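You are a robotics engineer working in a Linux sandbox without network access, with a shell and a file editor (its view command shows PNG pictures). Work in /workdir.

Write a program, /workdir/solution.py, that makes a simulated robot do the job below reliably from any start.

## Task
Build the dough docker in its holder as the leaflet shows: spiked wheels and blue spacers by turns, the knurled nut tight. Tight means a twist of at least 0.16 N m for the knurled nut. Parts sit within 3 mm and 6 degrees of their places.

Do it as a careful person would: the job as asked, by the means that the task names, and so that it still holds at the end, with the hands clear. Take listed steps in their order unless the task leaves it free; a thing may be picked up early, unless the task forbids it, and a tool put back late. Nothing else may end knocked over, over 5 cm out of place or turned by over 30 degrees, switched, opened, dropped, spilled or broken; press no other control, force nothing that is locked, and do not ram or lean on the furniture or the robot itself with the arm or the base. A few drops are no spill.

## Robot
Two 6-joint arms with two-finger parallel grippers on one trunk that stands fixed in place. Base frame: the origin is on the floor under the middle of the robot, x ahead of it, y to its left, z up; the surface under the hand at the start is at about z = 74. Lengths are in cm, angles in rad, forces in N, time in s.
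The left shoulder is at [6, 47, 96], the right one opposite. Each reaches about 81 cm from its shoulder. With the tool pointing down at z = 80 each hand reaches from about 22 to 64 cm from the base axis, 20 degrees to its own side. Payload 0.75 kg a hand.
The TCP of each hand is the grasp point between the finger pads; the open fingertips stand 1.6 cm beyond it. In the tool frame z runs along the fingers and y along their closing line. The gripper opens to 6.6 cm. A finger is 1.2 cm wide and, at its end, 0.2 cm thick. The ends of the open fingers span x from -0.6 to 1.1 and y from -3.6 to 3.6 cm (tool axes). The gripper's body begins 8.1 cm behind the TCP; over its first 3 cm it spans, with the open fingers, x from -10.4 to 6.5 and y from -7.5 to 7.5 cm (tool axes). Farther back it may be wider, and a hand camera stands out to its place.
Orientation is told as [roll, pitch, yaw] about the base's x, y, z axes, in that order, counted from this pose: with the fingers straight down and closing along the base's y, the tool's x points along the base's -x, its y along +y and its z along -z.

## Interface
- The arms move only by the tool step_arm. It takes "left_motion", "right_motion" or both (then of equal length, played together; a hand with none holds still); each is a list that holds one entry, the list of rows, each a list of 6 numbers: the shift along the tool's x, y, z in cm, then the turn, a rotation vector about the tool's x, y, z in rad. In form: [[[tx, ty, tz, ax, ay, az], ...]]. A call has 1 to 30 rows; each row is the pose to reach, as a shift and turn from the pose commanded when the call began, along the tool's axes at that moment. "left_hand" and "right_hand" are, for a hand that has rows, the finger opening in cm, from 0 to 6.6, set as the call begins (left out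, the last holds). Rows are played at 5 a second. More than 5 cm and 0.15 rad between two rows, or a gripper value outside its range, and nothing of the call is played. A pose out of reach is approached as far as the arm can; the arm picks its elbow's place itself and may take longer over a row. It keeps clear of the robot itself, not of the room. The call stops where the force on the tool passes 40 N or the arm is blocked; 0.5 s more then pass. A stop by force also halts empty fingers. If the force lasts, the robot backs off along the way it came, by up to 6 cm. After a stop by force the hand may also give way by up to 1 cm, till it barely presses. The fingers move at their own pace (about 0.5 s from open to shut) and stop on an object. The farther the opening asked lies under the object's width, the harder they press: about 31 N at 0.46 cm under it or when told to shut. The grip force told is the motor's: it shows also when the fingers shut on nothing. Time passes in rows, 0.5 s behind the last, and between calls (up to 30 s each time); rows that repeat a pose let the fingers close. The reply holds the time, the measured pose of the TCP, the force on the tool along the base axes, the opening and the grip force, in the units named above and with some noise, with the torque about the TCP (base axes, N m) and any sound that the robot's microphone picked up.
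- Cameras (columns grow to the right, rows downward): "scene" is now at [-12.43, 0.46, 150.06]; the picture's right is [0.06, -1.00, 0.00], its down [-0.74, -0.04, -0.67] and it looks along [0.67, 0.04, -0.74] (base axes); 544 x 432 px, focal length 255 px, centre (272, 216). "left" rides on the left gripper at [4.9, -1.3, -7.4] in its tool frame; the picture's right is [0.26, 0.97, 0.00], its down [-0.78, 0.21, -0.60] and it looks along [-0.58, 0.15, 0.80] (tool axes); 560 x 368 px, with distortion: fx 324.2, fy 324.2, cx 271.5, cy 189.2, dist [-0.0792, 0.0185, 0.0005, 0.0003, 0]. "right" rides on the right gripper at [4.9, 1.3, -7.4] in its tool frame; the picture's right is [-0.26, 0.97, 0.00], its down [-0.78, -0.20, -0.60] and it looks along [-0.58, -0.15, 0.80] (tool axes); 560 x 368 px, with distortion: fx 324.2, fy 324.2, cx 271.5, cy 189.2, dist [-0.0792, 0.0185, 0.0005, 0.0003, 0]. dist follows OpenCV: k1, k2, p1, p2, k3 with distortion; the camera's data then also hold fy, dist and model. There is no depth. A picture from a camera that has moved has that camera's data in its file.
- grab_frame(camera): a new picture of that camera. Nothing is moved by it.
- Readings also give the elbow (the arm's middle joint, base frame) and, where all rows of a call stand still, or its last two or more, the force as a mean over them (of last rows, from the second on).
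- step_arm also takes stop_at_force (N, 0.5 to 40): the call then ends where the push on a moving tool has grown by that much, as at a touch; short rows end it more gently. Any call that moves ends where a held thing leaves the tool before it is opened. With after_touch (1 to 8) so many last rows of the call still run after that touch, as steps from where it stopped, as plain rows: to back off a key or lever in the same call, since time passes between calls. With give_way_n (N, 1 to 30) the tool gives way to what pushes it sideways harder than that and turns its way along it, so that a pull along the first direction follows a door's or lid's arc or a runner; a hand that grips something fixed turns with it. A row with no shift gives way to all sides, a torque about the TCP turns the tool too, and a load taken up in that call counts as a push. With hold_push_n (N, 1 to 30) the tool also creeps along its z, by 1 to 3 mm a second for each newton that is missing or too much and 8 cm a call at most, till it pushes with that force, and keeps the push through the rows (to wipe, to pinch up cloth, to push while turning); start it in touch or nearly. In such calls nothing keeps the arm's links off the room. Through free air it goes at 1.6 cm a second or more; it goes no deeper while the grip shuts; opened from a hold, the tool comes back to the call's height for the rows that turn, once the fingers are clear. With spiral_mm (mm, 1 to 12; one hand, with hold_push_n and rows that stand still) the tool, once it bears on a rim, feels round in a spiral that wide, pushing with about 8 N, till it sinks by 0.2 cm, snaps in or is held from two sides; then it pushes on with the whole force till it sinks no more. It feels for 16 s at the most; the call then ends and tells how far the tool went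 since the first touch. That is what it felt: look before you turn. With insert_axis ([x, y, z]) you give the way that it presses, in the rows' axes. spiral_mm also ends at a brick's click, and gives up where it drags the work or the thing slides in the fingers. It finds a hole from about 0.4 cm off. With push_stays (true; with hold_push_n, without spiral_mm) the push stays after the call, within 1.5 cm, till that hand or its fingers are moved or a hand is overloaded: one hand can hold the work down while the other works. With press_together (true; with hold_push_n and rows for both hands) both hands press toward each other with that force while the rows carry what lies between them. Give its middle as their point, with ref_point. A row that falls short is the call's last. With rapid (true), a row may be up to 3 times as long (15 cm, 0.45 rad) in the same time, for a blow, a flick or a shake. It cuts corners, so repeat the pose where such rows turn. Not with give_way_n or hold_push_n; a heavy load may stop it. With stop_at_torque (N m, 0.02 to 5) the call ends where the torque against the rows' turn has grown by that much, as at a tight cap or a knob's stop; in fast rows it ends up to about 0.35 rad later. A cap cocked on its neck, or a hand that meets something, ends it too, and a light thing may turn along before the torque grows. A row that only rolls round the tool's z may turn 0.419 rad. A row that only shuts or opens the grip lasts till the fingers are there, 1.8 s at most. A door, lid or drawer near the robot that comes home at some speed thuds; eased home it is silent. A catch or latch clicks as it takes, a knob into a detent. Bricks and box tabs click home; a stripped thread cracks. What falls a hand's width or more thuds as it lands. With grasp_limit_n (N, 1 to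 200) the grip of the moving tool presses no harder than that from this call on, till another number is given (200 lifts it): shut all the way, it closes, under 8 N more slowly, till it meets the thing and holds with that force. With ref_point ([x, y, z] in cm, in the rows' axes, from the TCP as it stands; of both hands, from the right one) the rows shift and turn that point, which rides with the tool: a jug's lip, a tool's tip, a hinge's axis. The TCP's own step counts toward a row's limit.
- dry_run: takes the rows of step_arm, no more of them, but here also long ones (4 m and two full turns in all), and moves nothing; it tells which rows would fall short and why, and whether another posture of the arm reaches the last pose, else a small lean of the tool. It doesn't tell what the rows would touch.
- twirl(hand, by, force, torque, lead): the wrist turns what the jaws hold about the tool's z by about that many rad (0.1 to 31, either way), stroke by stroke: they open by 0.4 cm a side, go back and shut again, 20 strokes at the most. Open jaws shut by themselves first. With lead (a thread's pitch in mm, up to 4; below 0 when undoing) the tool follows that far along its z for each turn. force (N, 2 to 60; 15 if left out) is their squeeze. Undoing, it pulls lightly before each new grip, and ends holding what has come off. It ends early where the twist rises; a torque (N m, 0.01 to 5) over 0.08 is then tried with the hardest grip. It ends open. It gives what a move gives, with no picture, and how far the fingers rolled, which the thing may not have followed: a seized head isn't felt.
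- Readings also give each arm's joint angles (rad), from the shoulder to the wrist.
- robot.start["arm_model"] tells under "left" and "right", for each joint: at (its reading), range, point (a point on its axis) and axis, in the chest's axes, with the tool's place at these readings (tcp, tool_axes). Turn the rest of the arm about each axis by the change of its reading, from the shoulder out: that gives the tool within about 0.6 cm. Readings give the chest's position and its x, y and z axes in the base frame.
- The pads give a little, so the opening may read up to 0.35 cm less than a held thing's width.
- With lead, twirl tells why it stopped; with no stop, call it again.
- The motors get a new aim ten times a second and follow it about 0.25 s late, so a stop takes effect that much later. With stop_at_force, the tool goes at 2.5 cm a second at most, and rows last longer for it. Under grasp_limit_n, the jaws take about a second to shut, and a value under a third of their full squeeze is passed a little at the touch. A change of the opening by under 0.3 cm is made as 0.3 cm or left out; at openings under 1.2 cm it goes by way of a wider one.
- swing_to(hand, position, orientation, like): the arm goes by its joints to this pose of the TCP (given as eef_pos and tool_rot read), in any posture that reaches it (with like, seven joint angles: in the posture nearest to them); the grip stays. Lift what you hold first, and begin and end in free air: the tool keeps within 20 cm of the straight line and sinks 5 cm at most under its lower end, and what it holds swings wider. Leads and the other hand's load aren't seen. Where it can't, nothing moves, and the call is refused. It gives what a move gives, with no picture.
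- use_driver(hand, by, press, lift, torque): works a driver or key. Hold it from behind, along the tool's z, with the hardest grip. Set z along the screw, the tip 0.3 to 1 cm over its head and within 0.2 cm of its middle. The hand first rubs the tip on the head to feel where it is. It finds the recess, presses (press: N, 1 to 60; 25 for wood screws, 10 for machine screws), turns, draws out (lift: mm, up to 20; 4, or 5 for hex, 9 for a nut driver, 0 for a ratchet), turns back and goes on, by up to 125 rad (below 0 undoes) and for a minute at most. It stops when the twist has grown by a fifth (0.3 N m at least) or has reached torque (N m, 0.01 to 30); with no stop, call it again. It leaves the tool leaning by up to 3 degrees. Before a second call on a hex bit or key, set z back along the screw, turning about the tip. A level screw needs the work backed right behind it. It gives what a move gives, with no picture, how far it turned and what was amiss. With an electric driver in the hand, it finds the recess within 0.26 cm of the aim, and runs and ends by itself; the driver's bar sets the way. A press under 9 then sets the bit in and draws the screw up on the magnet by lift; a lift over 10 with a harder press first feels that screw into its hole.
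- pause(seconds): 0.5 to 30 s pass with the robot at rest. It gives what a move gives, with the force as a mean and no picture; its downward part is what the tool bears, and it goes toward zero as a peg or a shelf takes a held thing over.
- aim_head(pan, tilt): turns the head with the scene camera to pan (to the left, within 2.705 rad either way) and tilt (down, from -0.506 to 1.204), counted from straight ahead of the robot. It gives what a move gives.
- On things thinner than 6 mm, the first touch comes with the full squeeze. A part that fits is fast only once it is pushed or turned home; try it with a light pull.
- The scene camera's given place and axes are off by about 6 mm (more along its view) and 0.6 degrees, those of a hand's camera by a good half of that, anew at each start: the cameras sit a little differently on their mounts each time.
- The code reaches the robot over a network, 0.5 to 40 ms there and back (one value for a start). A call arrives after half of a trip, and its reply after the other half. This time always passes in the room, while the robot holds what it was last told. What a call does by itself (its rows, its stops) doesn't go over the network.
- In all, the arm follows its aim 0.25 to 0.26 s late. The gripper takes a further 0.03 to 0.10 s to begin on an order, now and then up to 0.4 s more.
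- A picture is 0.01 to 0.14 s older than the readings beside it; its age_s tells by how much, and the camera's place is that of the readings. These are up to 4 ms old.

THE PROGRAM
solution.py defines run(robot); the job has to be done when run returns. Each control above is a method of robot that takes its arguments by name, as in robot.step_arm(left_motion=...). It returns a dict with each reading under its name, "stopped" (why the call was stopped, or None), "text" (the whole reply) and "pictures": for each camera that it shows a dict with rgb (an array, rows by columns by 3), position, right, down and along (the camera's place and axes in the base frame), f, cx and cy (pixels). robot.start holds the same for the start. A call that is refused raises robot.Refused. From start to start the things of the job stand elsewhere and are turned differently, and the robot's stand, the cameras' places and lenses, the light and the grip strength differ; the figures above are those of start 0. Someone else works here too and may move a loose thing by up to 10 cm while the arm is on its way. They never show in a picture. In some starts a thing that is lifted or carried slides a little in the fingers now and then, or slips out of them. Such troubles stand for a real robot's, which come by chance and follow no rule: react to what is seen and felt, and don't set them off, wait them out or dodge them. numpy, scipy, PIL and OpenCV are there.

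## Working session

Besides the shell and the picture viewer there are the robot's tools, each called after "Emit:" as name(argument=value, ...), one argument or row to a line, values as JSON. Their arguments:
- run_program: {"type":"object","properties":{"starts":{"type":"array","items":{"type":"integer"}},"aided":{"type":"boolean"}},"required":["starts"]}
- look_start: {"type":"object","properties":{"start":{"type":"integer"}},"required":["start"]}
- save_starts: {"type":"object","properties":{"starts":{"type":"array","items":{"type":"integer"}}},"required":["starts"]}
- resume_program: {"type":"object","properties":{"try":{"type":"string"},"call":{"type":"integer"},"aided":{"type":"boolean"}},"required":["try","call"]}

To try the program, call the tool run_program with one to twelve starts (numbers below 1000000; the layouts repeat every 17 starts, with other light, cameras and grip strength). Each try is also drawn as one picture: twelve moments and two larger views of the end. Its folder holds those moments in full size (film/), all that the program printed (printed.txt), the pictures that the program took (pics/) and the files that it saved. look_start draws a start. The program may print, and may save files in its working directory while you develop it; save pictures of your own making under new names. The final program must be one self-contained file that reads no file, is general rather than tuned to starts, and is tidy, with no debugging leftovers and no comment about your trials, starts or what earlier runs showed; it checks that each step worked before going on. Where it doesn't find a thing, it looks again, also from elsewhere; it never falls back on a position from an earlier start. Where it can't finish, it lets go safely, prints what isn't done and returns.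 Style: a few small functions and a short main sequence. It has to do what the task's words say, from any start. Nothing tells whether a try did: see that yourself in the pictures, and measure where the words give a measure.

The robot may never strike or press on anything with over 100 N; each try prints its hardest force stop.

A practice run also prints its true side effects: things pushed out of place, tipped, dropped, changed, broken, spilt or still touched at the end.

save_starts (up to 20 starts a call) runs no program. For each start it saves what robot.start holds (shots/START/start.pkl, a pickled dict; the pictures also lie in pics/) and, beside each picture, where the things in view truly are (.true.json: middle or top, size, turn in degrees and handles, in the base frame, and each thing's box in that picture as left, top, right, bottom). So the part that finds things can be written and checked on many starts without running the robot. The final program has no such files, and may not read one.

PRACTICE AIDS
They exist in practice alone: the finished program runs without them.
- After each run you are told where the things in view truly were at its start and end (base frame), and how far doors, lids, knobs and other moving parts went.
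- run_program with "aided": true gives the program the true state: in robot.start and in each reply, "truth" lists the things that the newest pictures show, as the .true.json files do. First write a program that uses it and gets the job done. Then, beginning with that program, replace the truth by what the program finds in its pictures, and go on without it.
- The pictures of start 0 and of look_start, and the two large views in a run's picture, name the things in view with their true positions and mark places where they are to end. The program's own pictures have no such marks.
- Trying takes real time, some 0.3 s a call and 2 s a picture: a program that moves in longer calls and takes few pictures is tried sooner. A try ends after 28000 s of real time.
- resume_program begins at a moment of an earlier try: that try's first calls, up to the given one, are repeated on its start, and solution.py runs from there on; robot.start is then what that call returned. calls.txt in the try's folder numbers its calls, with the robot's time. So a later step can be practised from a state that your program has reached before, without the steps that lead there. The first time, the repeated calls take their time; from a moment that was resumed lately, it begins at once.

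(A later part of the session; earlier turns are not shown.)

```bash
cd /workdir && cat src/c_view.py src/d_arm.py
```

```text
# ---------------------------------------------------------------- pictures

Fit = namedtuple("Fit", "pose support covariance")


def sample(image, pixels):
    pixels = pixels.astype(np.float32)
    return cv2.remap(image, pixels[..., 0], pixels[..., 1], cv2.INTER_LINEAR)


def camera_pose(picture):
    pose = shift(*picture["position"])
    axes = np.c_[picture["right"], picture["down"], picture["along"]]
    pose[:3, :3] = Rotation.from_matrix(axes).as_matrix()
    return pose


class View:
    """A picture, its camera's pose, and the pixels that are hidden by known things."""

    def __init__(self, picture, pose):
        self.picture, self.pose = picture, pose
        self.rgb = cv2.GaussianBlur(picture["rgb"].astype(np.float32), (0, 0), 0.7)
        red, green, blue = cv2.split(np.log(cv2.GaussianBlur(self.rgb, (0, 0), 0.7) + 6))
        self.colour = np.dstack([(red + green + blue) / 3, green - (red + blue) / 2, blue - red])
        self.hidden = np.ones(red.shape, np.uint8)
        self.hidden[3:-3, 3:-3] = 0

    def project(self, points):
        local = apply(inverse(self.pose), points)
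        flat = np.clip(local[..., :2] / np.maximum(local[..., 2:], 0.5), -2, 2)
        k1, k2 = self.picture.get("dist", (0, 0))[:2]
        square = (flat ** 2).sum(-1, keepdims=True)
        flat = flat * (1 + k1 * square + k2 * square ** 2)
        return flat * self.picture["f"] + (self.picture["cx"], self.picture["cy"])

    def outline(self, corners):
        """Points along the outline of a convex body, their pixels and the outward normals."""
        local = apply(inverse(self.pose), corners)
        flat = local[:, :2] / np.maximum(local[:, 2:], 0.5) * self.picture["f"]
        hull = cv2.convexHull(flat.astype(np.float32), returnPoints=False)[:, 0]
        hull = np.r_[hull, hull[0]]
        along = np.r_[0, np.cumsum(norm(np.diff(flat[hull], axis=0), axis=1))]
        stops = np.linspace(0, along[-1], int(np.clip(along[-1] / 3, 12, 250)), endpoint=False)
        points, ahead = (np.array([np.interp(stops + extra, along, column)
                                   for column in corners[hull].T]).T for extra in (0.3, 0.4))
        pixels = self.project(points)
        tangents = self.project(ahead) - pixels
        return points, pixels, tangents[:, ::-1] * (1, -1) / (norm(tangents, axis=1)[:, None] + 1e-9)

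    def hide(self, solids, pose, margin=4):
        for solid in solids:
            pixels = self.outline(apply(pose, solid.corners))[1].astype(np.int32)
            cv2.fillPoly(self.hidden, [pixels], 1)
            cv2.polylines(self.hidden, [pixels], True, 1, 2 * margin + 1)

    def edges(self, solids, pose, span):
        """Seeks each solid's outline within span pixels of where the pose puts it.

        Gives the points sought, the pixels found, the normals, and which were found.
        """
        outlines = [self.outline(apply(pose, solid.corners)) for solid in solids]
        labels = np.zeros_like(self.hidden)
        for number, (_, pixels, _) in enumerate(outlines, 1):
            cv2.fillPoly(labels, [np.round(pixels).astype(np.int32)], number)
        labels[self.hidden > 0] = 255
        offsets = np.arange(-span - 2, span + 2.1, 0.5)
        results = []
        for number, (solid, (points, pixels, normals)) in enumerate(zip(solids, outlines), 1):
            outside, inside = (labels[tuple(np.clip(np.round(pixels + side * normals).astype(int)[:, ::-1],
                                                    0, np.array(labels.shape) - 1).T)] for side in (2.5, -2))
            keep = np.isin(outside, solid.against) & (inside <= number)
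            if solid.edge is None or not keep.any():
                continue
            probes = pixels[keep, None] + offsets[:, None] * normals[keep, None]
            rgb, colour = sample(self.rgb, probes), sample(self.colour, probes)
            slope = norm(rgb[:, 6:-2] - rgb[:, 2:-6], axis=2)
            change = (colour[:, 8:] - colour[:, :-8]) @ np.transpose(solid.edge)
            match = np.clip(change.max(2), 0, 1) * (sample(self.hidden, probes)[:, 4:-4] == 0)
            peak = (slope[:, 1:-1] >= slope[:, :-2]) & (slope[:, 1:-1] > slope[:, 2:])
            score = peak * (match * np.sqrt(slope) * np.exp(-(offsets[4:-4] / span) ** 2))[:, 1:-1]
            rows, best = np.arange(len(score)), score.argmax(1) + 1
            before, at, after = (slope[rows, best + k] for k in (-1, 0, 1))
            found = offsets[best + 4] + np.clip((after - before) / (8 * at - 4 * before - 4 * after + 1e-6), -0.5, 0.5)
            results.append((points[keep], pixels[keep] + found[:, None] * normals[keep], normals[keep],
                            (match[rows, best] > 0.5) & (score.max(1) > 0)))
        return [np.concatenate(part) for part in zip(*results)]

    def fit(self, solids, guess, spread, spans=(8, 5, 3, 2)):
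        """Moves the guessed pose, within about spread, till the solids' outlines lie on edges.

        The support is the share of the visible outline that then has an edge within a pixel.
        A seventh unknown takes up the blur, which puts all edges a little out or in.
        """
        state, stiffness = np.zeros(7), np.diag(1 / np.r_[spread, 0.4] ** 2)
        for span in spans:
            pose = guess @ moved(state)
            found = self.edges(solids, pose, span)
            if not found or found[3].sum() < 10:
                return Fit(guess, 0.0, None)
            points, pixels, normals, good = found
            points = apply(inverse(pose), points)

            def misses(state):
                projected = self.project(apply(guess @ moved(state), points))
                return ((projected - pixels) * normals).sum(1) + state[6]

            for scale in (span / 2, span / 3, span / 4):
                miss = misses(state)
                slopes = np.array([misses(state + 1e-5 * unit) - miss for unit in np.eye(7)]) / 1e-5
                weighted = slopes * good / (1 + (miss / scale) ** 2) ** 2
                covariance = inverse(weighted @ slopes.T + stiffness)
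                state = state - covariance @ (weighted @ miss + stiffness @ state)
        return Fit(guess @ moved(state), np.mean(good & (abs(misses(state)) < 1)), covariance[:6, :6])


# ---------------------------------------------------------------- the arms

UPPER_ARM, FOREARM, HAND = np.array([5.955, 0, 30]), 30.0, 19.98
LOWEST = np.array([-3.0, -1.7, 0.3, -3.0, 0.15, -3.03])
HIGHEST = np.array([3.0, 1.2, 3.05, 3.0, 2.17, 3.03])
SPARE = np.array([0.1, 0.1, 0.33, 0.2, 0.15, 0.1])
OPEN = 6.6
# Balls (x, y, z, radius) that enclose the hand, and a finger whose pad lies at y = 0.
HAND_BALLS = np.array([(0, 5.5, -9.2, 2.4), (0, -5.5, -9.2, 2.4), (0, 0, -10, 3.2), (4.7, 1, -8.6, 2.2),
                       (4.7, -1, -8.6, 2.2), (-6, 0, -12.2, 3), (-10, 0, -12.2, 3.2), (0, 0, -15, 4), (0, 0, -20, 4)])
FINGER_BALLS = np.array([(0.3, 0.1, 1.2, 0.55), (0.25, 0.45, 0.2, 0.9), (0.1, 0.9, -1.6, 1.4),
                         (0, 1.5, -4.2, 2.3), (0, 2, -7, 2.3)])


class Arm:
    """An arm with soft, sticky joints whose readings are off by fixed errors.

    Joints are given as they are read; poses as they truly are.
    """

    def __init__(self, robot, side, errors):
        self.robot, self.side = robot, side
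        self.sign = 1 if side == "left" else -1
        self.shoulder = np.array([6, 47 * self.sign, 96.0])
        self.errors = errors  # of the six joints, then of the camera's mount
        self.sag = np.zeros(6)
        self.load = np.zeros((0, 4))
        self.read(robot.start)
        self.aim = self.forward(self.joints)
        self.mount = inverse(self.aim) @ camera_pose(robot.start["pictures"][side])
        self.mount[:3, 3] = 4.855, -1.29 * self.sign, -7.385

    def links(self, joints):
        """The poses of the elbow and of the TCP."""
        elbow = shift(*self.shoulder) @ turn(z=joints[0]) @ turn(y=joints[1]) @ shift(*UPPER_ARM) @ turn(y=joints[2])
        wrist = elbow @ shift(z=FOREARM) @ turn(z=joints[3]) @ turn(y=joints[4]) @ turn(z=joints[5])
        return elbow, wrist @ shift(z=HAND)

    def forward(self, joints):
        return self.links(joints)[1]

    def backward(self, pose):
        x, y, z = pose[:3, 3] - HAND * pose[:3, 2] - self.shoulder
        upper, kink = norm(UPPER_ARM), np.arctan2(UPPER_ARM[0], UPPER_ARM[2])
        bend = np.arccos(np.clip((x * x + y * y + z * z - upper ** 2 - FOREARM ** 2) / (2 * upper * FOREARM), -1, 1))
        pitch = np.arctan2(np.hypot(x, y), z) - np.arctan2(FOREARM * np.sin(bend), upper + FOREARM * np.cos(bend))
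        wrist = turn(y=-pitch - bend) @ turn(z=-np.arctan2(y, x)) @ pose
        return np.array([np.arctan2(y, x), pitch - kink, bend + kink, np.arctan2(wrist[1, 2], wrist[0, 2]),
                         np.arccos(np.clip(wrist[2, 2], -1, 1)), np.arctan2(wrist[2, 1], -wrist[2, 0])])

    def joints_for(self, pose):
        return self.backward(pose) - self.errors[:6]

    def reaches(self, pose, spare=1.0):
        joints = self.joints_for(pose)
        return (joints > LOWEST + spare * SPARE).all() and (joints < HIGHEST - spare * SPARE).all()

    @property
    def pose(self):
        return self.forward(self.joints + self.errors[:6])

    def camera(self, joints, errors):
        return self.forward(joints + errors[:6]) @ self.mount @ moved(errors[6:])

    def balls(self, joints, opening=None):
        """Balls that enclose the forearm, the hand and its load."""
        elbow, pose = self.links(joints + self.errors[:6])
        finger = FINGER_BALLS + (0, (self.opening if opening is None else opening) / 2, 0, 0)
        hand = np.r_[HAND_BALLS, finger, finger * (1, -1, 1, 1), self.load]
        forearm = apply(elbow, [(0, 0, z) for z in (0, 8, 16, 24)])
        return np.r_[np.c_[apply(pose, hand[:, :3]), hand[:, 3]], np.c_[forearm, [4] * 4]]

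    def path(self, stops):
        """Joint angles through some stops, as far apart as rows may be."""
        path = [stops[0]]
        for stop in stops[1:]:
            fine = [self.forward(joints) for joints in np.linspace(path[-1], stop, 7)]
            steps = np.array([step_between(*pair) for pair in zip(fine, fine[1:])])
            count = 6 * max(norm(steps[:, :3], axis=1).max() / 4.7, norm(steps[:, 3:], axis=1).max() / 0.14)
            path += list(np.linspace(path[-1], stop, int(count) + 2)[1:])
        return path

    def read(self, reply):
        pose = shift(*reply[self.side + "_eef_pos"])
        pose[:3, :3] = Rotation.from_euler("xyz", reply[self.side + "_tool_rot"]).as_matrix()
        self.joints = self.backward(pose @ turn(y=np.pi))
        self.opening = reply[self.side + "_opening"]
        self.reply = reply

    def look(self):
        picture = self.robot.grab_frame(camera=self.side)["pictures"][self.side]
        return View(picture, self.camera(self.joints, self.errors))

    def friction(self, joints):
        """How far the aim must lead each joint to move it."""
        reach = norm(self.forward(joints)[:2, 3] - self.shoulder[:2])
        return np.array([4, 2 + 0.15 * reach, 4.5, 1.5, 1.5, 4]) / 1000

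    def anchor(self):
        """Takes the aim to be where the arm is, after the robot has set it by itself."""
        self.aim = self.forward(self.joints - self.sag)

    def play(self, aims, opening=None, **options):
        """Plays the aims as rows; tells whether all were played."""
        for first in range(0, len(aims), 30):
            rows = aims[first:first + 30]
            call = {self.side + "_motion": [[step_between(self.aim, pose).tolist() for pose in rows]]}
            if opening is not None:
                call[self.side + "_hand"] = float(opening)
            self.read(self.robot.step_arm(**call, **options))
            self.aim = rows[-1]
            if self.reply["stopped"] or "out of reach" in self.reply["text"]:
                self.anchor()
                return False
        return True

    def grip(self, opening, rows=4):
        self.play([self.aim] * rows, opening)

    def follow(self, path, opening=None, free=True):
        """Moves through a list of joint angles, leading each joint by its friction.

        In free air, what is left of the lag is taken as the sag of the joints.
        """
        aims, before = [self.aim], self.joints
        for joints in np.clip(path, LOWEST, HIGHEST):
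            way = np.sign(joints - before) * (abs(joints - before) > 0.0008)
            lead, before = way * self.friction(joints), joints
            aim = self.forward(joints - self.sag + lead)
            step = step_between(aims[-1], aim)
            aims += [aim] if norm(step[:3]) < 4.9 and norm(step[3:]) < 0.147 else line(aims[-1], aim, 4.5)
        played = self.play(aims[1:] + aims[-1:], opening)
        if played and free:
            self.sag += (self.joints - joints) * abs(way)
        return played

    def slide(self, goal, opening=None, free=True, pitch=1.5):
        """Moves straight to a pose."""
        return self.follow([self.joints_for(pose) for pose in line(self.pose, goal, pitch)], opening, free)

    def miss(self, goal):
        step = step_between(self.pose, goal)
        return max(norm(step[:3]), 6 * norm(step[3:]))

    def settle(self, goal, within=0.1, tries=4):
        """Moves straight to a pose and corrects till the readings show that it is there."""
        for _ in range(tries):
            if self.miss(goal) < within:
                return True
            self.slide(goal)
        return self.miss(goal) < within
```

```bash
cd /workdir && cat src/e_maps.py src/f_bench.py
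```

```text
# ---------------------------------------------------------------- the table from above

CELL, CORNER = 0.25, np.array([12.0, -62.0])
GRID = np.moveaxis(np.mgrid[:300, :496], 0, 2) * CELL + CORNER


def cell(point):
    return tuple(np.clip(np.round((np.asarray(point)[..., :2] - CORNER) / CELL).astype(int),
                         0, np.array(GRID.shape[:2]) - 1).T)


def disc(radius):
    size = 2 * int(radius / CELL) + 1
    return cv2.getStructuringElement(cv2.MORPH_ELLIPSE, (size, size))


class Overhead:
    """A view laid out just over the table, as shares of the colours that things have."""

    def __init__(self, view):
        pixels = view.project(np.dstack([GRID, np.full(GRID.shape[:2], TABLE + 1)]))
        self.seen = sample(1 - view.hidden, pixels) > 0
        light, green, blue = cv2.split(sample(view.colour, pixels))
        smooth = cv2.blur(green, (9, 9)) - 0.3 * cv2.blur(abs(blue), (9, 9))
        self.colours = np.zeros((5, *light.shape), np.float32)
        self.table = self.light = np.zeros_like(self.seen)
        if self.seen.sum() < 100:
            return
        table = self.seen & (smooth >= np.percentile(smooth[self.seen], 75))
        other = np.clip((np.median(green[table]) - green - 0.025) / 0.05, 0, 1)
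        blue = blue - np.median(blue[table])
        around = cv2.medianBlur(np.clip(light * 40, 0, 255).astype(np.uint8), 41) / 40
        self.colours[BLUE] = np.clip((blue - 0.15) / 0.2, 0, 1)
        self.colours[WOOD] = np.clip((-blue - 0.3) / 0.2, 0, 1)
        grey = other * (1 - self.colours[BLUE]) * (1 - self.colours[WOOD])
        self.colours[DARK] = other * np.clip((np.percentile(light[table], 90) + 0.1 - light) / 0.2, 0, 1)
        self.colours[STEEL] = grey * np.clip((light - around + 0.5) / 0.3, 0, 1)
        self.colours[CREAM] = grey * np.clip((light - around) / 0.15, 0, 1)
        self.table = self.seen & (other < 0.5) & (self.colours[BLUE] < 0.5)
        self.light = self.seen & ~self.table & (light > np.median(light[table]) - 0.1)

    def matches(self, kind, least):
        """The places where the kind's patches show, and not around them: (score, pose), best first."""
        reach = int(max(norm(patch[:, :2], axis=1).max() for patch in sum(kind.patches.values(), [])) / CELL) + 8
        coarse = 2 if reach > 30 else 1
        shrink = lambda image: cv2.blur(np.float32(image), (coarse, coarse))[::coarse, ::coarse]
        images = {colour: shrink(self.colours[colour] * self.seen) for colour in kind.patches}
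        scores = np.zeros((len(kind.turns), *shrink(self.seen).shape), np.float32)
        for score, yaw in zip(scores, kind.turns):
            for colour, patches in kind.patches.items():
                shape = np.zeros((2 * reach + 1,) * 2, np.uint8)
                for patch in patches:
                    corners = apply(turn(z=yaw), patch)[:, 1::-1] / CELL + reach
                    cv2.fillConvexPoly(shape, cv2.convexHull(np.int32(corners * 16)), 1, shift=4)
                around = cv2.dilate(shape, disc(1.3)) - cv2.dilate(shape, disc(0.3))
                kernel = shrink(shape) / shrink(shape).sum() - shrink(around) / shrink(around).sum()
                score += cv2.filter2D(images[colour], -1, kernel, borderType=cv2.BORDER_CONSTANT) / len(images)
        best = scores.max(0)
        peaks = np.argwhere((best > least) & (best == cv2.dilate(best, disc(max(kind.radius, 1.5)))))
        found = [(best[i, j], upright([*GRID[i * coarse, j * coarse], TABLE], kind.turns[scores[:, i, j].argmax()]))
                 for i, j in peaks]
        return sorted(found, key=lambda match: -match[0])

    def share(self, pose, inner, outer):
        """How much of a band round a place is seen to be bare table."""
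        distance = norm(GRID - pose[:2, 3], axis=2)
        return self.table[(distance >= inner) & (distance < outer)].mean()


# ---------------------------------------------------------------- the bench and what lies on it

Thing = namedtuple("Thing", "kind pose")
Option = namedtuple("Option", "cost arm poses opening", defaults=(None,))
YAWS = np.radians(range(0, 360, 15))
ROBOT_BASE = Obstacle(shift(-33, 0, 0), (50, 70), 0, 84.0)
ON_TABLE = np.array([1, 1, 0.05, 0.005, 0.005, 0.2])


def footprint(thing):
    """What a thing that lies or stands on the table keeps a hand away from."""
    if thing.kind is HOLDER:
        return [Obstacle(thing.pose, (12.5, 5), 0, TABLE + 1),
                Obstacle(thing.pose @ SOCKET, (0, 0), RING_RADIUS, TABLE + RING_TOP),
                Obstacle(thing.pose @ shift(7.2), (1.25, 2.2), 0, TABLE + 10.9)]
    if thing.kind.radius:
        return [Obstacle(thing.pose, (0, 0), thing.kind.radius, TABLE + thing.kind.thickness)]
    boxes = [(solid.corners.min(0), solid.corners.max(0)) for solid in thing.kind.solids]
    return [Obstacle(thing.pose @ shift(*(low + high) / 2), (high - low)[:2] / 2, 0, TABLE + high[2])
            for low, high in boxes]


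def gap(obstacle, points):
    """How far points lie beside an obstacle."""
    flat = (points[..., :2] - obstacle.pose[:2, 3]) @ obstacle.pose[:2, :2]
    beyond = abs(flat) - obstacle.half
    return norm(np.maximum(beyond, 0), axis=-1) + np.minimum(beyond.max(-1), 0) - obstacle.radius


def overlaps(thing, others, margin=0.0):
    """Whether a thing's outline comes within a margin of any of the others."""
    corners = apply(thing.pose, np.vstack([solid.corners for solid in thing.kind.solids]))
    return any(gap(obstacle, corners).min() < margin for other in others for obstacle in footprint(other))


def best_of(fits):
    return max(fits, key=lambda fit: fit.support, default=Fit(None, 0.0, None))


def find_holder(view, spread):
    """The holder's pose by its plate; its socket and fork tell which way round it stands."""
    matches = Overhead(view).matches(HOLDER, 0.4)[:2]
    return best_of(view.fit(HOLDER.solids, pose @ turn(z=yaw) @ shift(along), spread, (14, 10, 7, 5, 3, 2))
                   for _, pose in matches for yaw in (0, np.pi) for along in (0, -1.2, 1.2))


class Bench:
    """Both arms, what is known of the table, and how to get about over it."""

    def __init__(self, robot):
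        self.robot = robot
        self.state = np.zeros(27)  # the errors of both arms, then the holder's x, y and yaw
        self.doubt = np.diag(np.r_[([0.02] * 3 + [0.05] * 3 + [0.3] * 3 + [0.004] * 3) * 2, 5, 5, 0.3] ** 2)
        self.left, self.right = Arm(robot, "left", self.state[:12]), Arm(robot, "right", self.state[12:24])
        self.arms = [self.left, self.right]
        self.holder = None
        self.things = []
        self.built = []
        self.bare = np.zeros(GRID.shape[:2], bool)
        self.seen = np.zeros(GRID.shape[:2], bool)
        self.room = np.clip(50 - GRID[..., 0], 0, None)

    def other(self, arm):
        return self.right if arm is self.left else self.left

    def obstacles(self, but=()):
        things = [thing for thing in self.things + [self.holder] if thing and not any(thing is one for one in but)]
        obstacles = [ROBOT_BASE] + [obstacle for thing in things for obstacle in footprint(thing)]
        if self.built and not any(self.built is one for one in but):
            obstacles += [Obstacle(self.holder.pose @ SOCKET, (0, 0), 2.8, TABLE + 17.3),
                          Obstacle(self.holder.pose @ shift(4), (7, 0), 1.3, TABLE + 11)]
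        return obstacles

    def clearance(self, arm, balls, obstacles):
        """The least gap between some balls and the obstacles, the leaflet or the other arm."""
        centres, radii = balls[:, :3], balls[:, 3]
        height = centres[:, 2] - TABLE
        beside = np.array([gap(obstacle, centres) for obstacle in obstacles] + [self.room[cell(centres)] + 0.25 * height])
        above = centres[:, 2] - np.array([obstacle.top for obstacle in obstacles] + [TABLE + 27])[:, None]
        gaps = np.hypot(np.maximum(beside, 0), np.maximum(above, 0)) + np.minimum(np.maximum(beside, above), 0)
        other = self.other(arm)
        others = other.balls(other.joints)
        apart = norm(centres[:, None] - others[:, :3], axis=2) - others[:, 3]
        return (np.minimum(gaps.min(0), apart.min(1)) - radii).min()

    def choose(self, options, but=()):
        """The cheapest option whose poses are all in reach and clear, or None."""
        obstacles, ranked = self.obstacles(but), []
        for option in options:
            arm = option.arm
            if all(arm.reaches(pose) for pose in option.poses):
                path = [arm.joints_for(pose) for pose in option.poses]
                strain = np.maximum(0, 3 - np.minimum(path - LOWEST, HIGHEST - np.array(path)) / SPARE).max(0).sum()
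                ranked.append((option.cost + 0.3 * abs(path[0] - arm.joints).max() + 0.3 * strain, option, path))
        best, least = None, np.inf
        for cost, option, path in sorted(ranked, key=lambda entry: entry[0]):
            if cost < least:
                balls = np.vstack([option.arm.balls(joints, option.opening) for joints in path])
                room = self.clearance(option.arm, balls, obstacles)
                cost += 2 * max(0, 1.2 - room)
                if room > 0 and cost < least:
                    best, least = option._replace(cost=cost), cost
        return best

    def route(self, arm, goal):
        """Joint angles that lead to a pose without touching anything, by a detour if need be."""
        obstacles = self.obstacles() + [Obstacle(np.eye(4), (200, 200), 0, TABLE)]
        start, end, rest = arm.joints, arm.joints_for(goal), arm.joints_for(self.rest(arm))
        at_ends = min(self.clearance(arm, arm.balls(joints), obstacles) for joints in (start, end))
        lifts = [np.array([0, -lift, 0, 0, 0, 0]) for lift in (0.12, 0.25, 0.4, 0.6)]
        asides = np.random.default_rng(0).normal(0, 0.3, (40, 6))
        detours = ([[]] + [stops for lift in lifts for stops in ([(start + end) / 2 + lift], [start + lift, end + lift])]
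                   + [[start + lift, rest, end + lift] for lift in lifts] + [[(start + end) / 2 + aside] for aside in asides])
        tried = []
        for stops in detours:
            path = arm.path(np.clip([start, *stops, end], LOWEST, HIGHEST))
            checked = path[1:] + [(one + two) / 2 for one, two in zip(path, path[1:])]
            tried.append((self.clearance(arm, np.vstack([arm.balls(joints) for joints in checked]), obstacles), path[1:]))
            if tried[-1][0] >= min(2.5, at_ends - 0.3):
                break
        room, path = max(tried, key=lambda entry: entry[0])
        if room < min(0.7, at_ends - 0.5):
            raise Unfinished(f"no free way for the {arm.side} arm")
        return path

    def travel(self, arm, goal, opening=None):
        """Takes a hand through free air to a pose; a move that was cut short is taken up again."""
        for _ in range(3):
            if arm.follow(self.route(arm, goal), opening):
                return
        raise Unfinished(f"the {arm.side} arm was stopped on its way")

    def rest(self, arm):
        return tool((34, 42 * arm.sign, TABLE + 27), np.pi - 0.5 * arm.sign)

    def park(self, arm):
        if arm.miss(self.rest(arm)) > 5:
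            self.travel(arm, self.rest(arm))

    def look(self, arm):
        """A picture by a hand's camera, with the fingers marked as hiding what is behind them."""
        view = arm.look()
        view.hide(finger_solids(arm.opening), arm.pose)
        return view

    def hide_known(self, view):
        """Marks what the robot, the holder and the work in it hide in a view."""
        view.hide([Solid(block((15, 17.5), (y, y + 10), (TABLE + 3, 83.5))) for y in range(-70, 70, 10)], np.eye(4))
        view.hide(HOLDER.solids, self.holder.pose)
        if self.built:
            view.hide(FRAME_SOLIDS + [Solid(lathed((2.8, COLLAR), (2.8, 0)))], self.holder.pose @ SEAT)

    def note(self, view):
        """Enters the loose things that a view shows, and drops those that have left their place."""
        self.hide_known(view)
        overhead, found = Overhead(view), [self.holder]
        for group in [LYING_FRAMES] * (not self.built) + [[WHEEL], [SPACER], [NUT]]:
            matches = [(score, Thing(kind, pose)) for kind in group for score, pose in overhead.matches(kind, 0.35)[:9]]
            for score, thing in sorted(matches, key=lambda match: -match[0]):
                kind, pose = thing
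                if self.room[cell(pose[:3, 3])] < 1 or overlaps(thing, found, -0.3):
                    continue
                fit = view.fit(kind.solids, pose, ON_TABLE, (5, 3, 2))
                if fit.support > (0.7 if kind.radius else 0.55):
                    found.append(Thing(kind, fit.pose))
                elif score > 0.6 and (not kind.radius or overhead.share(pose, kind.radius + 0.8, kind.radius + 1.4) > 0.9):
                    found.append(thing)
        self.things = found[1:] + [
            old for old in self.things
            if not overlaps(old, [new for new in found if new.kind.name == old.kind.name], 0.5 if old.kind.radius else 50)
            and overhead.share(old.pose, 0, (old.kind.radius or 4) + 1) < 0.97]
        self.bare[overhead.seen] = overhead.table[overhead.seen]
        self.seen |= cv2.erode(np.uint8(overhead.seen), disc(2)) > 0

    def viewpoints(self, arm, point, distance):
        """Poses from which the camera sees a point in front of the fingers; steep views are cheaper."""
        sight = arm.mount[:3, 3] + distance * np.array([-np.sin(0.4), 0, np.cos(0.4)])
        poses = [(abs(lean - 0.4), tool(point, yaw, lean) @ shift(*-sight))
                 for yaw in YAWS for lean in (-0.45, -0.2, 0.1, 0.4, 0.7, 0.95)]
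        return [Option(cost, arm, [pose]) for cost, pose in poses if (pose @ arm.mount)[0, 3] > 23]

    def look_at(self, point, distance, arms=None):
        """Looks at a point with the hand that is best placed for it."""
        for arm in sorted(arms or self.arms, key=lambda arm: norm(arm.shoulder - point)):
            self.park(self.other(arm))
            option = self.choose(self.viewpoints(arm, point, distance))
            if option:
                self.travel(arm, option.poses[0], OPEN)
                return self.look(arm)
        return None

    def learn(self, predict, seen, noise):
        """Kalman update of the state by a pose seen in a camera's axes; refuses a wild one."""
        state = self.state.copy()
        for _ in range(3):
            expected = predict(state)
            slopes = np.array([step_between(expected, predict(state + 1e-5 * unit)) for unit in np.eye(27)]).T / 1e-5
            miss = step_between(expected, seen) + slopes @ (state - self.state)
            weight = inverse(slopes @ self.doubt @ slopes.T + noise)
            gain = self.doubt @ slopes.T @ weight
            state = self.state + gain @ miss
        if miss @ weight @ miss > 40:
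            return False
        self.state[:] = state
        self.doubt -= gain @ slopes @ self.doubt
        return True

    def errors_in(self, state, arm):
        return state[:12] if arm is self.left else state[12:24]

    def learn_mount(self, arm):
        """Finds how the camera sits on its mount, from the outline of the fingers."""
        view = arm.look()
        fits = [view.fit(finger_solids(arm.opening), arm.pose @ shift(*offset), [0.4] * 3 + [0.008] * 3, (24, 16, 10, 6, 3, 2))
                for offset in block(*[(-0.3, 0, 0.3)] * 3)]
        fit = best_of(fits)
        return fit.support > 0.85 and self.learn(
            lambda state: inverse(arm.mount @ moved(self.errors_in(state, arm)[6:])), inverse(view.pose) @ fit.pose,
            fit.covariance + np.diag([0.01] * 3 + [0.004] * 3) ** 2)

    def learn_from_holder(self, arm, view):
        """Learns the arm's errors and the holder's place from a view of the holder."""
        fit = find_holder(view, [1.5] * 3 + [0.06] * 3)
        fit = fit.support > 0.7 and view.fit(HOLDER.solids, fit.pose, [3] * 3 + [0.1] * 3, (4, 3, 2))
        if not fit or fit.support < 0.87:
            return False

        def predict(state):
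            camera = arm.camera(arm.joints, self.errors_in(state, arm))
            return inverse(camera) @ upright((*state[24:26], TABLE), state[26])

        seen, noise = inverse(view.pose) @ fit.pose, fit.covariance + np.diag([0.12] * 3 + [0.003] * 3) ** 2
        if not self.learn(predict, seen, noise):
            self.holder_moved(fit.pose)
            if not self.learn(predict, seen, noise):
                return False
        view.pose = arm.camera(arm.joints, arm.errors)
        self.holder = Thing(HOLDER, upright((*self.state[24:26], TABLE), self.state[26]))
        return True

    def holder_moved(self, pose):
        self.holder = Thing(HOLDER, pose)
        self.state[24:] = *pose[:2, 3], heading(pose)
        self.doubt[24:], self.doubt[:, 24:] = 0, 0
        self.doubt[24:, 24:] = np.diag([5, 5, 0.3]) ** 2
```

```bash
cd /workdir && cat src/g_survey.py src/h_pick.py src/i_frame.py src/j_thread.py
```

```text
# ---------------------------------------------------------------- getting to know the bench

def learn_mounts(bench):
    """Looks at each hand's fingers against the table, from its rest or from further in."""
    for arm in bench.arms:
        for inward in (0, 8, 16):
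            bench.travel(arm, shift(y=-inward * arm.sign) @ bench.rest(arm), OPEN)
            if bench.learn_mount(arm):
                break
        bench.park(arm)


def head_view(bench):
    for arm in bench.arms:
        bench.park(arm)
    picture = bench.robot.grab_frame(camera="scene")["pictures"]["scene"]
    return View(picture, camera_pose(picture))


def find_leaflet(bench, view):
    """Keeps the hands from the widest light patch in the far half of the table."""
    light = np.uint8(Overhead(view).light & (GRID[..., 0] > 45) & (abs(GRID[..., 1]) < 45))
    light = cv2.morphologyEx(light, cv2.MORPH_OPEN, disc(0.5))
    outlines = cv2.findContours(light, cv2.RETR_EXTERNAL, cv2.CHAIN_APPROX_SIMPLE)[0]
    free = np.ones_like(light)
    for outline in outlines:
        if cv2.contourArea(outline) * CELL ** 2 > 80:
            cv2.fillConvexPoly(free, cv2.convexHull(outline), 0)
    bench.room = np.minimum(cv2.distanceTransform(free, cv2.DIST_L2, 5) * CELL, 50)


def locate_holder(bench):
    """Finds the holder with the head's camera, turning the head if need be."""
    for pan, tilt in ((0, 0.9), (0.15, 1.0), (-0.15, 0.8), (0, 0.7)):
        view = head_view(bench)
        fit = find_holder(view, [2, 2, 0.3, 0.01, 0.01, 0.1])
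        if fit.support > 0.5:
            bench.holder_moved(upright((*fit.pose[:2, 3], TABLE), heading(fit.pose)))
            return view
        bench.robot.aim_head(pan=pan, tilt=tilt)
    raise Unfinished("the holder is not to be seen")


def calibrate(bench, arm):
    """Learns an arm's errors from views of the holder in unlike postures."""
    used, learned = [], 0
    bench.park(bench.other(arm))
    while learned < 3:
        options = [option._replace(cost=option.cost + sum(3 * np.exp(-norm(arm.joints_for(option.poses[0]) - joints))
                                                          for joints in used))
                   for option in bench.viewpoints(arm, bench.holder.pose[:3, 3], 33)]
        option = bench.choose(options)
        if option is None or len(used) == 7:
            raise Unfinished(f"the {arm.side} camera does not find the holder")
        bench.travel(arm, option.poses[0], OPEN)
        used.append(arm.joints)
        learned += bench.learn_from_holder(arm, bench.look(arm))


def search(bench, wanted):
    """Looks over the table, where it is least seen, till all the wanted kinds lie in the list."""
    def missing():
        known = [thing.kind.name for thing in bench.things]
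        return {name for name in wanted if known.count(name) < wanted.count(name)}

    area = (GRID[..., 0] > 18) & (GRID[..., 0] < 72) & (abs(GRID[..., 1]) < 52) & (bench.room > 1)
    area &= gap(footprint(bench.holder)[0], GRID) > 3
    for distance in (30, 24, 27):
        while missing():
            unseen = cv2.blur(np.float32(area & ~bench.seen), (61, 61)) * (area & ~bench.seen)
            unseen /= 1 + (GRID[..., 1] / 30) ** 2
            if unseen.max() < 0.02:
                break
            spot = GRID.reshape(-1, 2)[unseen.argmax()]
            view = bench.look_at(np.r_[spot, TABLE], distance)
            if view:
                bench.note(view)
            bench.seen |= norm(GRID - spot, axis=2) < 6
        if not missing():
            return
        bench.seen[:] = False
        bench.note(head_view(bench))
    raise Unfinished("not found: " + ", ".join(missing()))


def survey(bench):
    learn_mounts(bench)
    view = locate_holder(bench)
    find_leaflet(bench, view)
    bench.note(view)
    for arm in bench.arms:
        calibrate(bench, arm)
    search(bench, ["frame", "nut"] + [kind.name for kind in STACK])


# ---------------------------------------------------------------- picking up

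PAD_X, HOVER = 0.3, shift(z=-4.5)


def table_grip(point, yaw, lean, pad_x=PAD_X):
    """The tool pose whose pads lie over a point of the table, with the fingertips just clear of it."""
    height = 0.12 + 0.5 * abs(np.sin(lean)) + 0.55 * np.cos(lean)
    return tool(point + (0, 0, height), yaw, lean) @ shift(-pad_x, 0, -1.1)


def lifted(pose, height):
    return shift(z=height) @ pose


def measure(bench, arm, thing):
    """Looks at a thing from close by; gives it as it lies now, or None if it is not there."""
    view = bench.look(arm)
    bench.note(view)
    near = [other for other in bench.things if other.kind.name == thing.kind.name
            and norm(other.pose[:2, 3] - thing.pose[:2, 3]) < 3]
    for other in near:
        fit = view.fit(other.kind.solids, other.pose, [0.6, 0.6, 0.4, 0.005, 0.005, 0.1], (8, 5, 3, 2))
        if fit.support > (0.65 if other.kind.radius else 0.45):
            bench.things = [Thing(other.kind, fit.pose) if one is other else one for one in bench.things]
            return next(one for one in bench.things if one.pose is fit.pose)
    return None


def pick(bench, thing, grips):
    """Takes a thing up by the best of grips(thing), which hold a pose to look from and one to grip at.

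    Gives the arm and the thing's pose in its tool, or None.
    """
    looked = None
    for _ in range(4):
        option = thing and bench.choose(grips(thing), but=[thing])
        if option is None:
            return None
        arm, (hover, grip, *_) = option.arm, option.poses
        if arm is looked and arm.miss(hover) < 2.5:
            break
        bench.park(bench.other(arm))
        bench.travel(arm, hover, OPEN)
        thing, looked = measure(bench, arm, thing), arm
    else:
        return None
    arm.slide(grip @ shift(z=-2), option.opening)
    arm.slide(grip, free=False)
    arm.grip(0)
    held = inverse(arm.pose) @ thing.pose
    if not holds(arm, thing.kind):
        arm.grip(option.opening)
        arm.slide(hover)
        return None
    bench.things = [other for other in bench.things if other is not thing]
    arm.slide(lifted(arm.pose, 5))
    return arm, held


def holds(arm, kind):
    """Whether the fingers' opening fits a thing of this kind."""
    if kind.radius:
        return 1.6 * kind.radius < arm.opening < 2 * kind.radius + 0.3
    return 0.2 < arm.opening < 2.9


# ---------------------------------------------------------------- the frame

def handle_grips(thing, arms):
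    """Ways to take the lying frame by the near end of its handle."""
    frame = thing.pose @ thing.kind.lying
    point = np.r_[apply(frame, (9.9, 0, HANDLE_Z))[:2], thing.pose[2, 3]]
    grips = [(abs(lean) + flip, table_grip(point, heading(frame) + flip * np.pi, lean))
             for lean in (-0.5, -0.25, 0, 0.25, 0.5) for flip in (0, 1)]
    return [Option(cost, arm, [grip @ shift(z=-9), grip], 5.0) for cost, grip in grips for arm in arms]


def tip_grips(bench, arm):
    """The tool poses, in the frame's axes, in which an arm can hold the axle's top and set it in the holder."""
    seat = bench.holder.pose @ SEAT
    options = [Option(2 * abs(lean - 0.1), arm, [seat @ grip, lifted(seat @ grip, 4.5)], 3.0)
               for yaw in (np.pi / 2, -np.pi / 2) for lean in (-0.1, 0.1, 0.3, 0.5)
               for grip in [tool((0, 0, -2.3), yaw, lean) @ shift(-PAD_X, 0, -0.3)]]
    return [(option.cost, inverse(seat) @ option.poses[0]) for option in options if bench.choose([option])]


def hold_out(bench, giver, held, grips):
    """Turns the frame upright where the other hand can take it."""
    taker, options = bench.other(giver), []
    for point in block((34, 41), (-9, 0, 9), (TABLE + 24, TABLE + 29)):
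        for yaw in YAWS:
            for tilt in (0, -0.4, 0.4):
                frame = upright(point, yaw) @ turn(x=tilt)
                if giver.reaches(frame @ inverse(held)):
                    costs = [cost for cost, grip in grips
                             if taker.reaches(frame @ grip, 1.5) and taker.reaches(frame @ grip @ HOVER, 1.5)]
                    options += [Option(min(costs) + abs(tilt), giver, [frame @ inverse(held)])] if costs else []
    option = bench.choose(options)
    if option is None:
        raise Unfinished("no place to hand the frame over")
    bench.travel(giver, option.poses[0])


def carry_frame(arm, held):
    arm.load = np.c_[apply(held, FRAME_BALLS[:, :3]), FRAME_BALLS[:, 3]]


# ---------------------------------------------------------------- wheels, spacers and the nut

def over_axle(bench, arm, held):
    """Ways to hold a part level over the axle: two poses that show the tip beside it, then on and down the axle."""
    tip = (bench.holder.pose @ SEAT)[:3, 3]
    options = []
    for yaw in YAWS:
        pose = upright(tip, yaw) @ inverse(held)
        seen = apply(inverse(pose), tip)
        beside = [pose @ shift(*seen - (2.0, side * arm.sign, 5.0)) for side in (4.7, -4.4)]
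        options.append(Option(0, arm, beside + [pose, lifted(pose, -5)]))
    return options


def part_grips(bench, thing, leans, pad_x=PAD_X):
    """Ways to take a round part such that the same hand can hold it level over the axle.

    A wheel is taken with each finger between two spikes.
    """
    point, options = thing.pose[:3, 3], []
    yaws = heading(thing.pose) + (YAWS[1::2] if thing.kind is WHEEL else YAWS)
    opening = min(OPEN, 2 * thing.kind.radius + 1.6)
    for arm in bench.arms:
        for lean in leans:
            onward = bench.choose(over_axle(bench, arm, inverse(table_grip(point, 0, lean, pad_x)) @ upright(point)),
                                  but=[bench.built])
            options += [Option(onward.cost + 2 * abs(lean - 0.4), arm, [grip @ HOVER, grip], opening)
                        for yaw in yaws if onward for grip in [table_grip(point, yaw, lean, pad_x)]]
    return options
```

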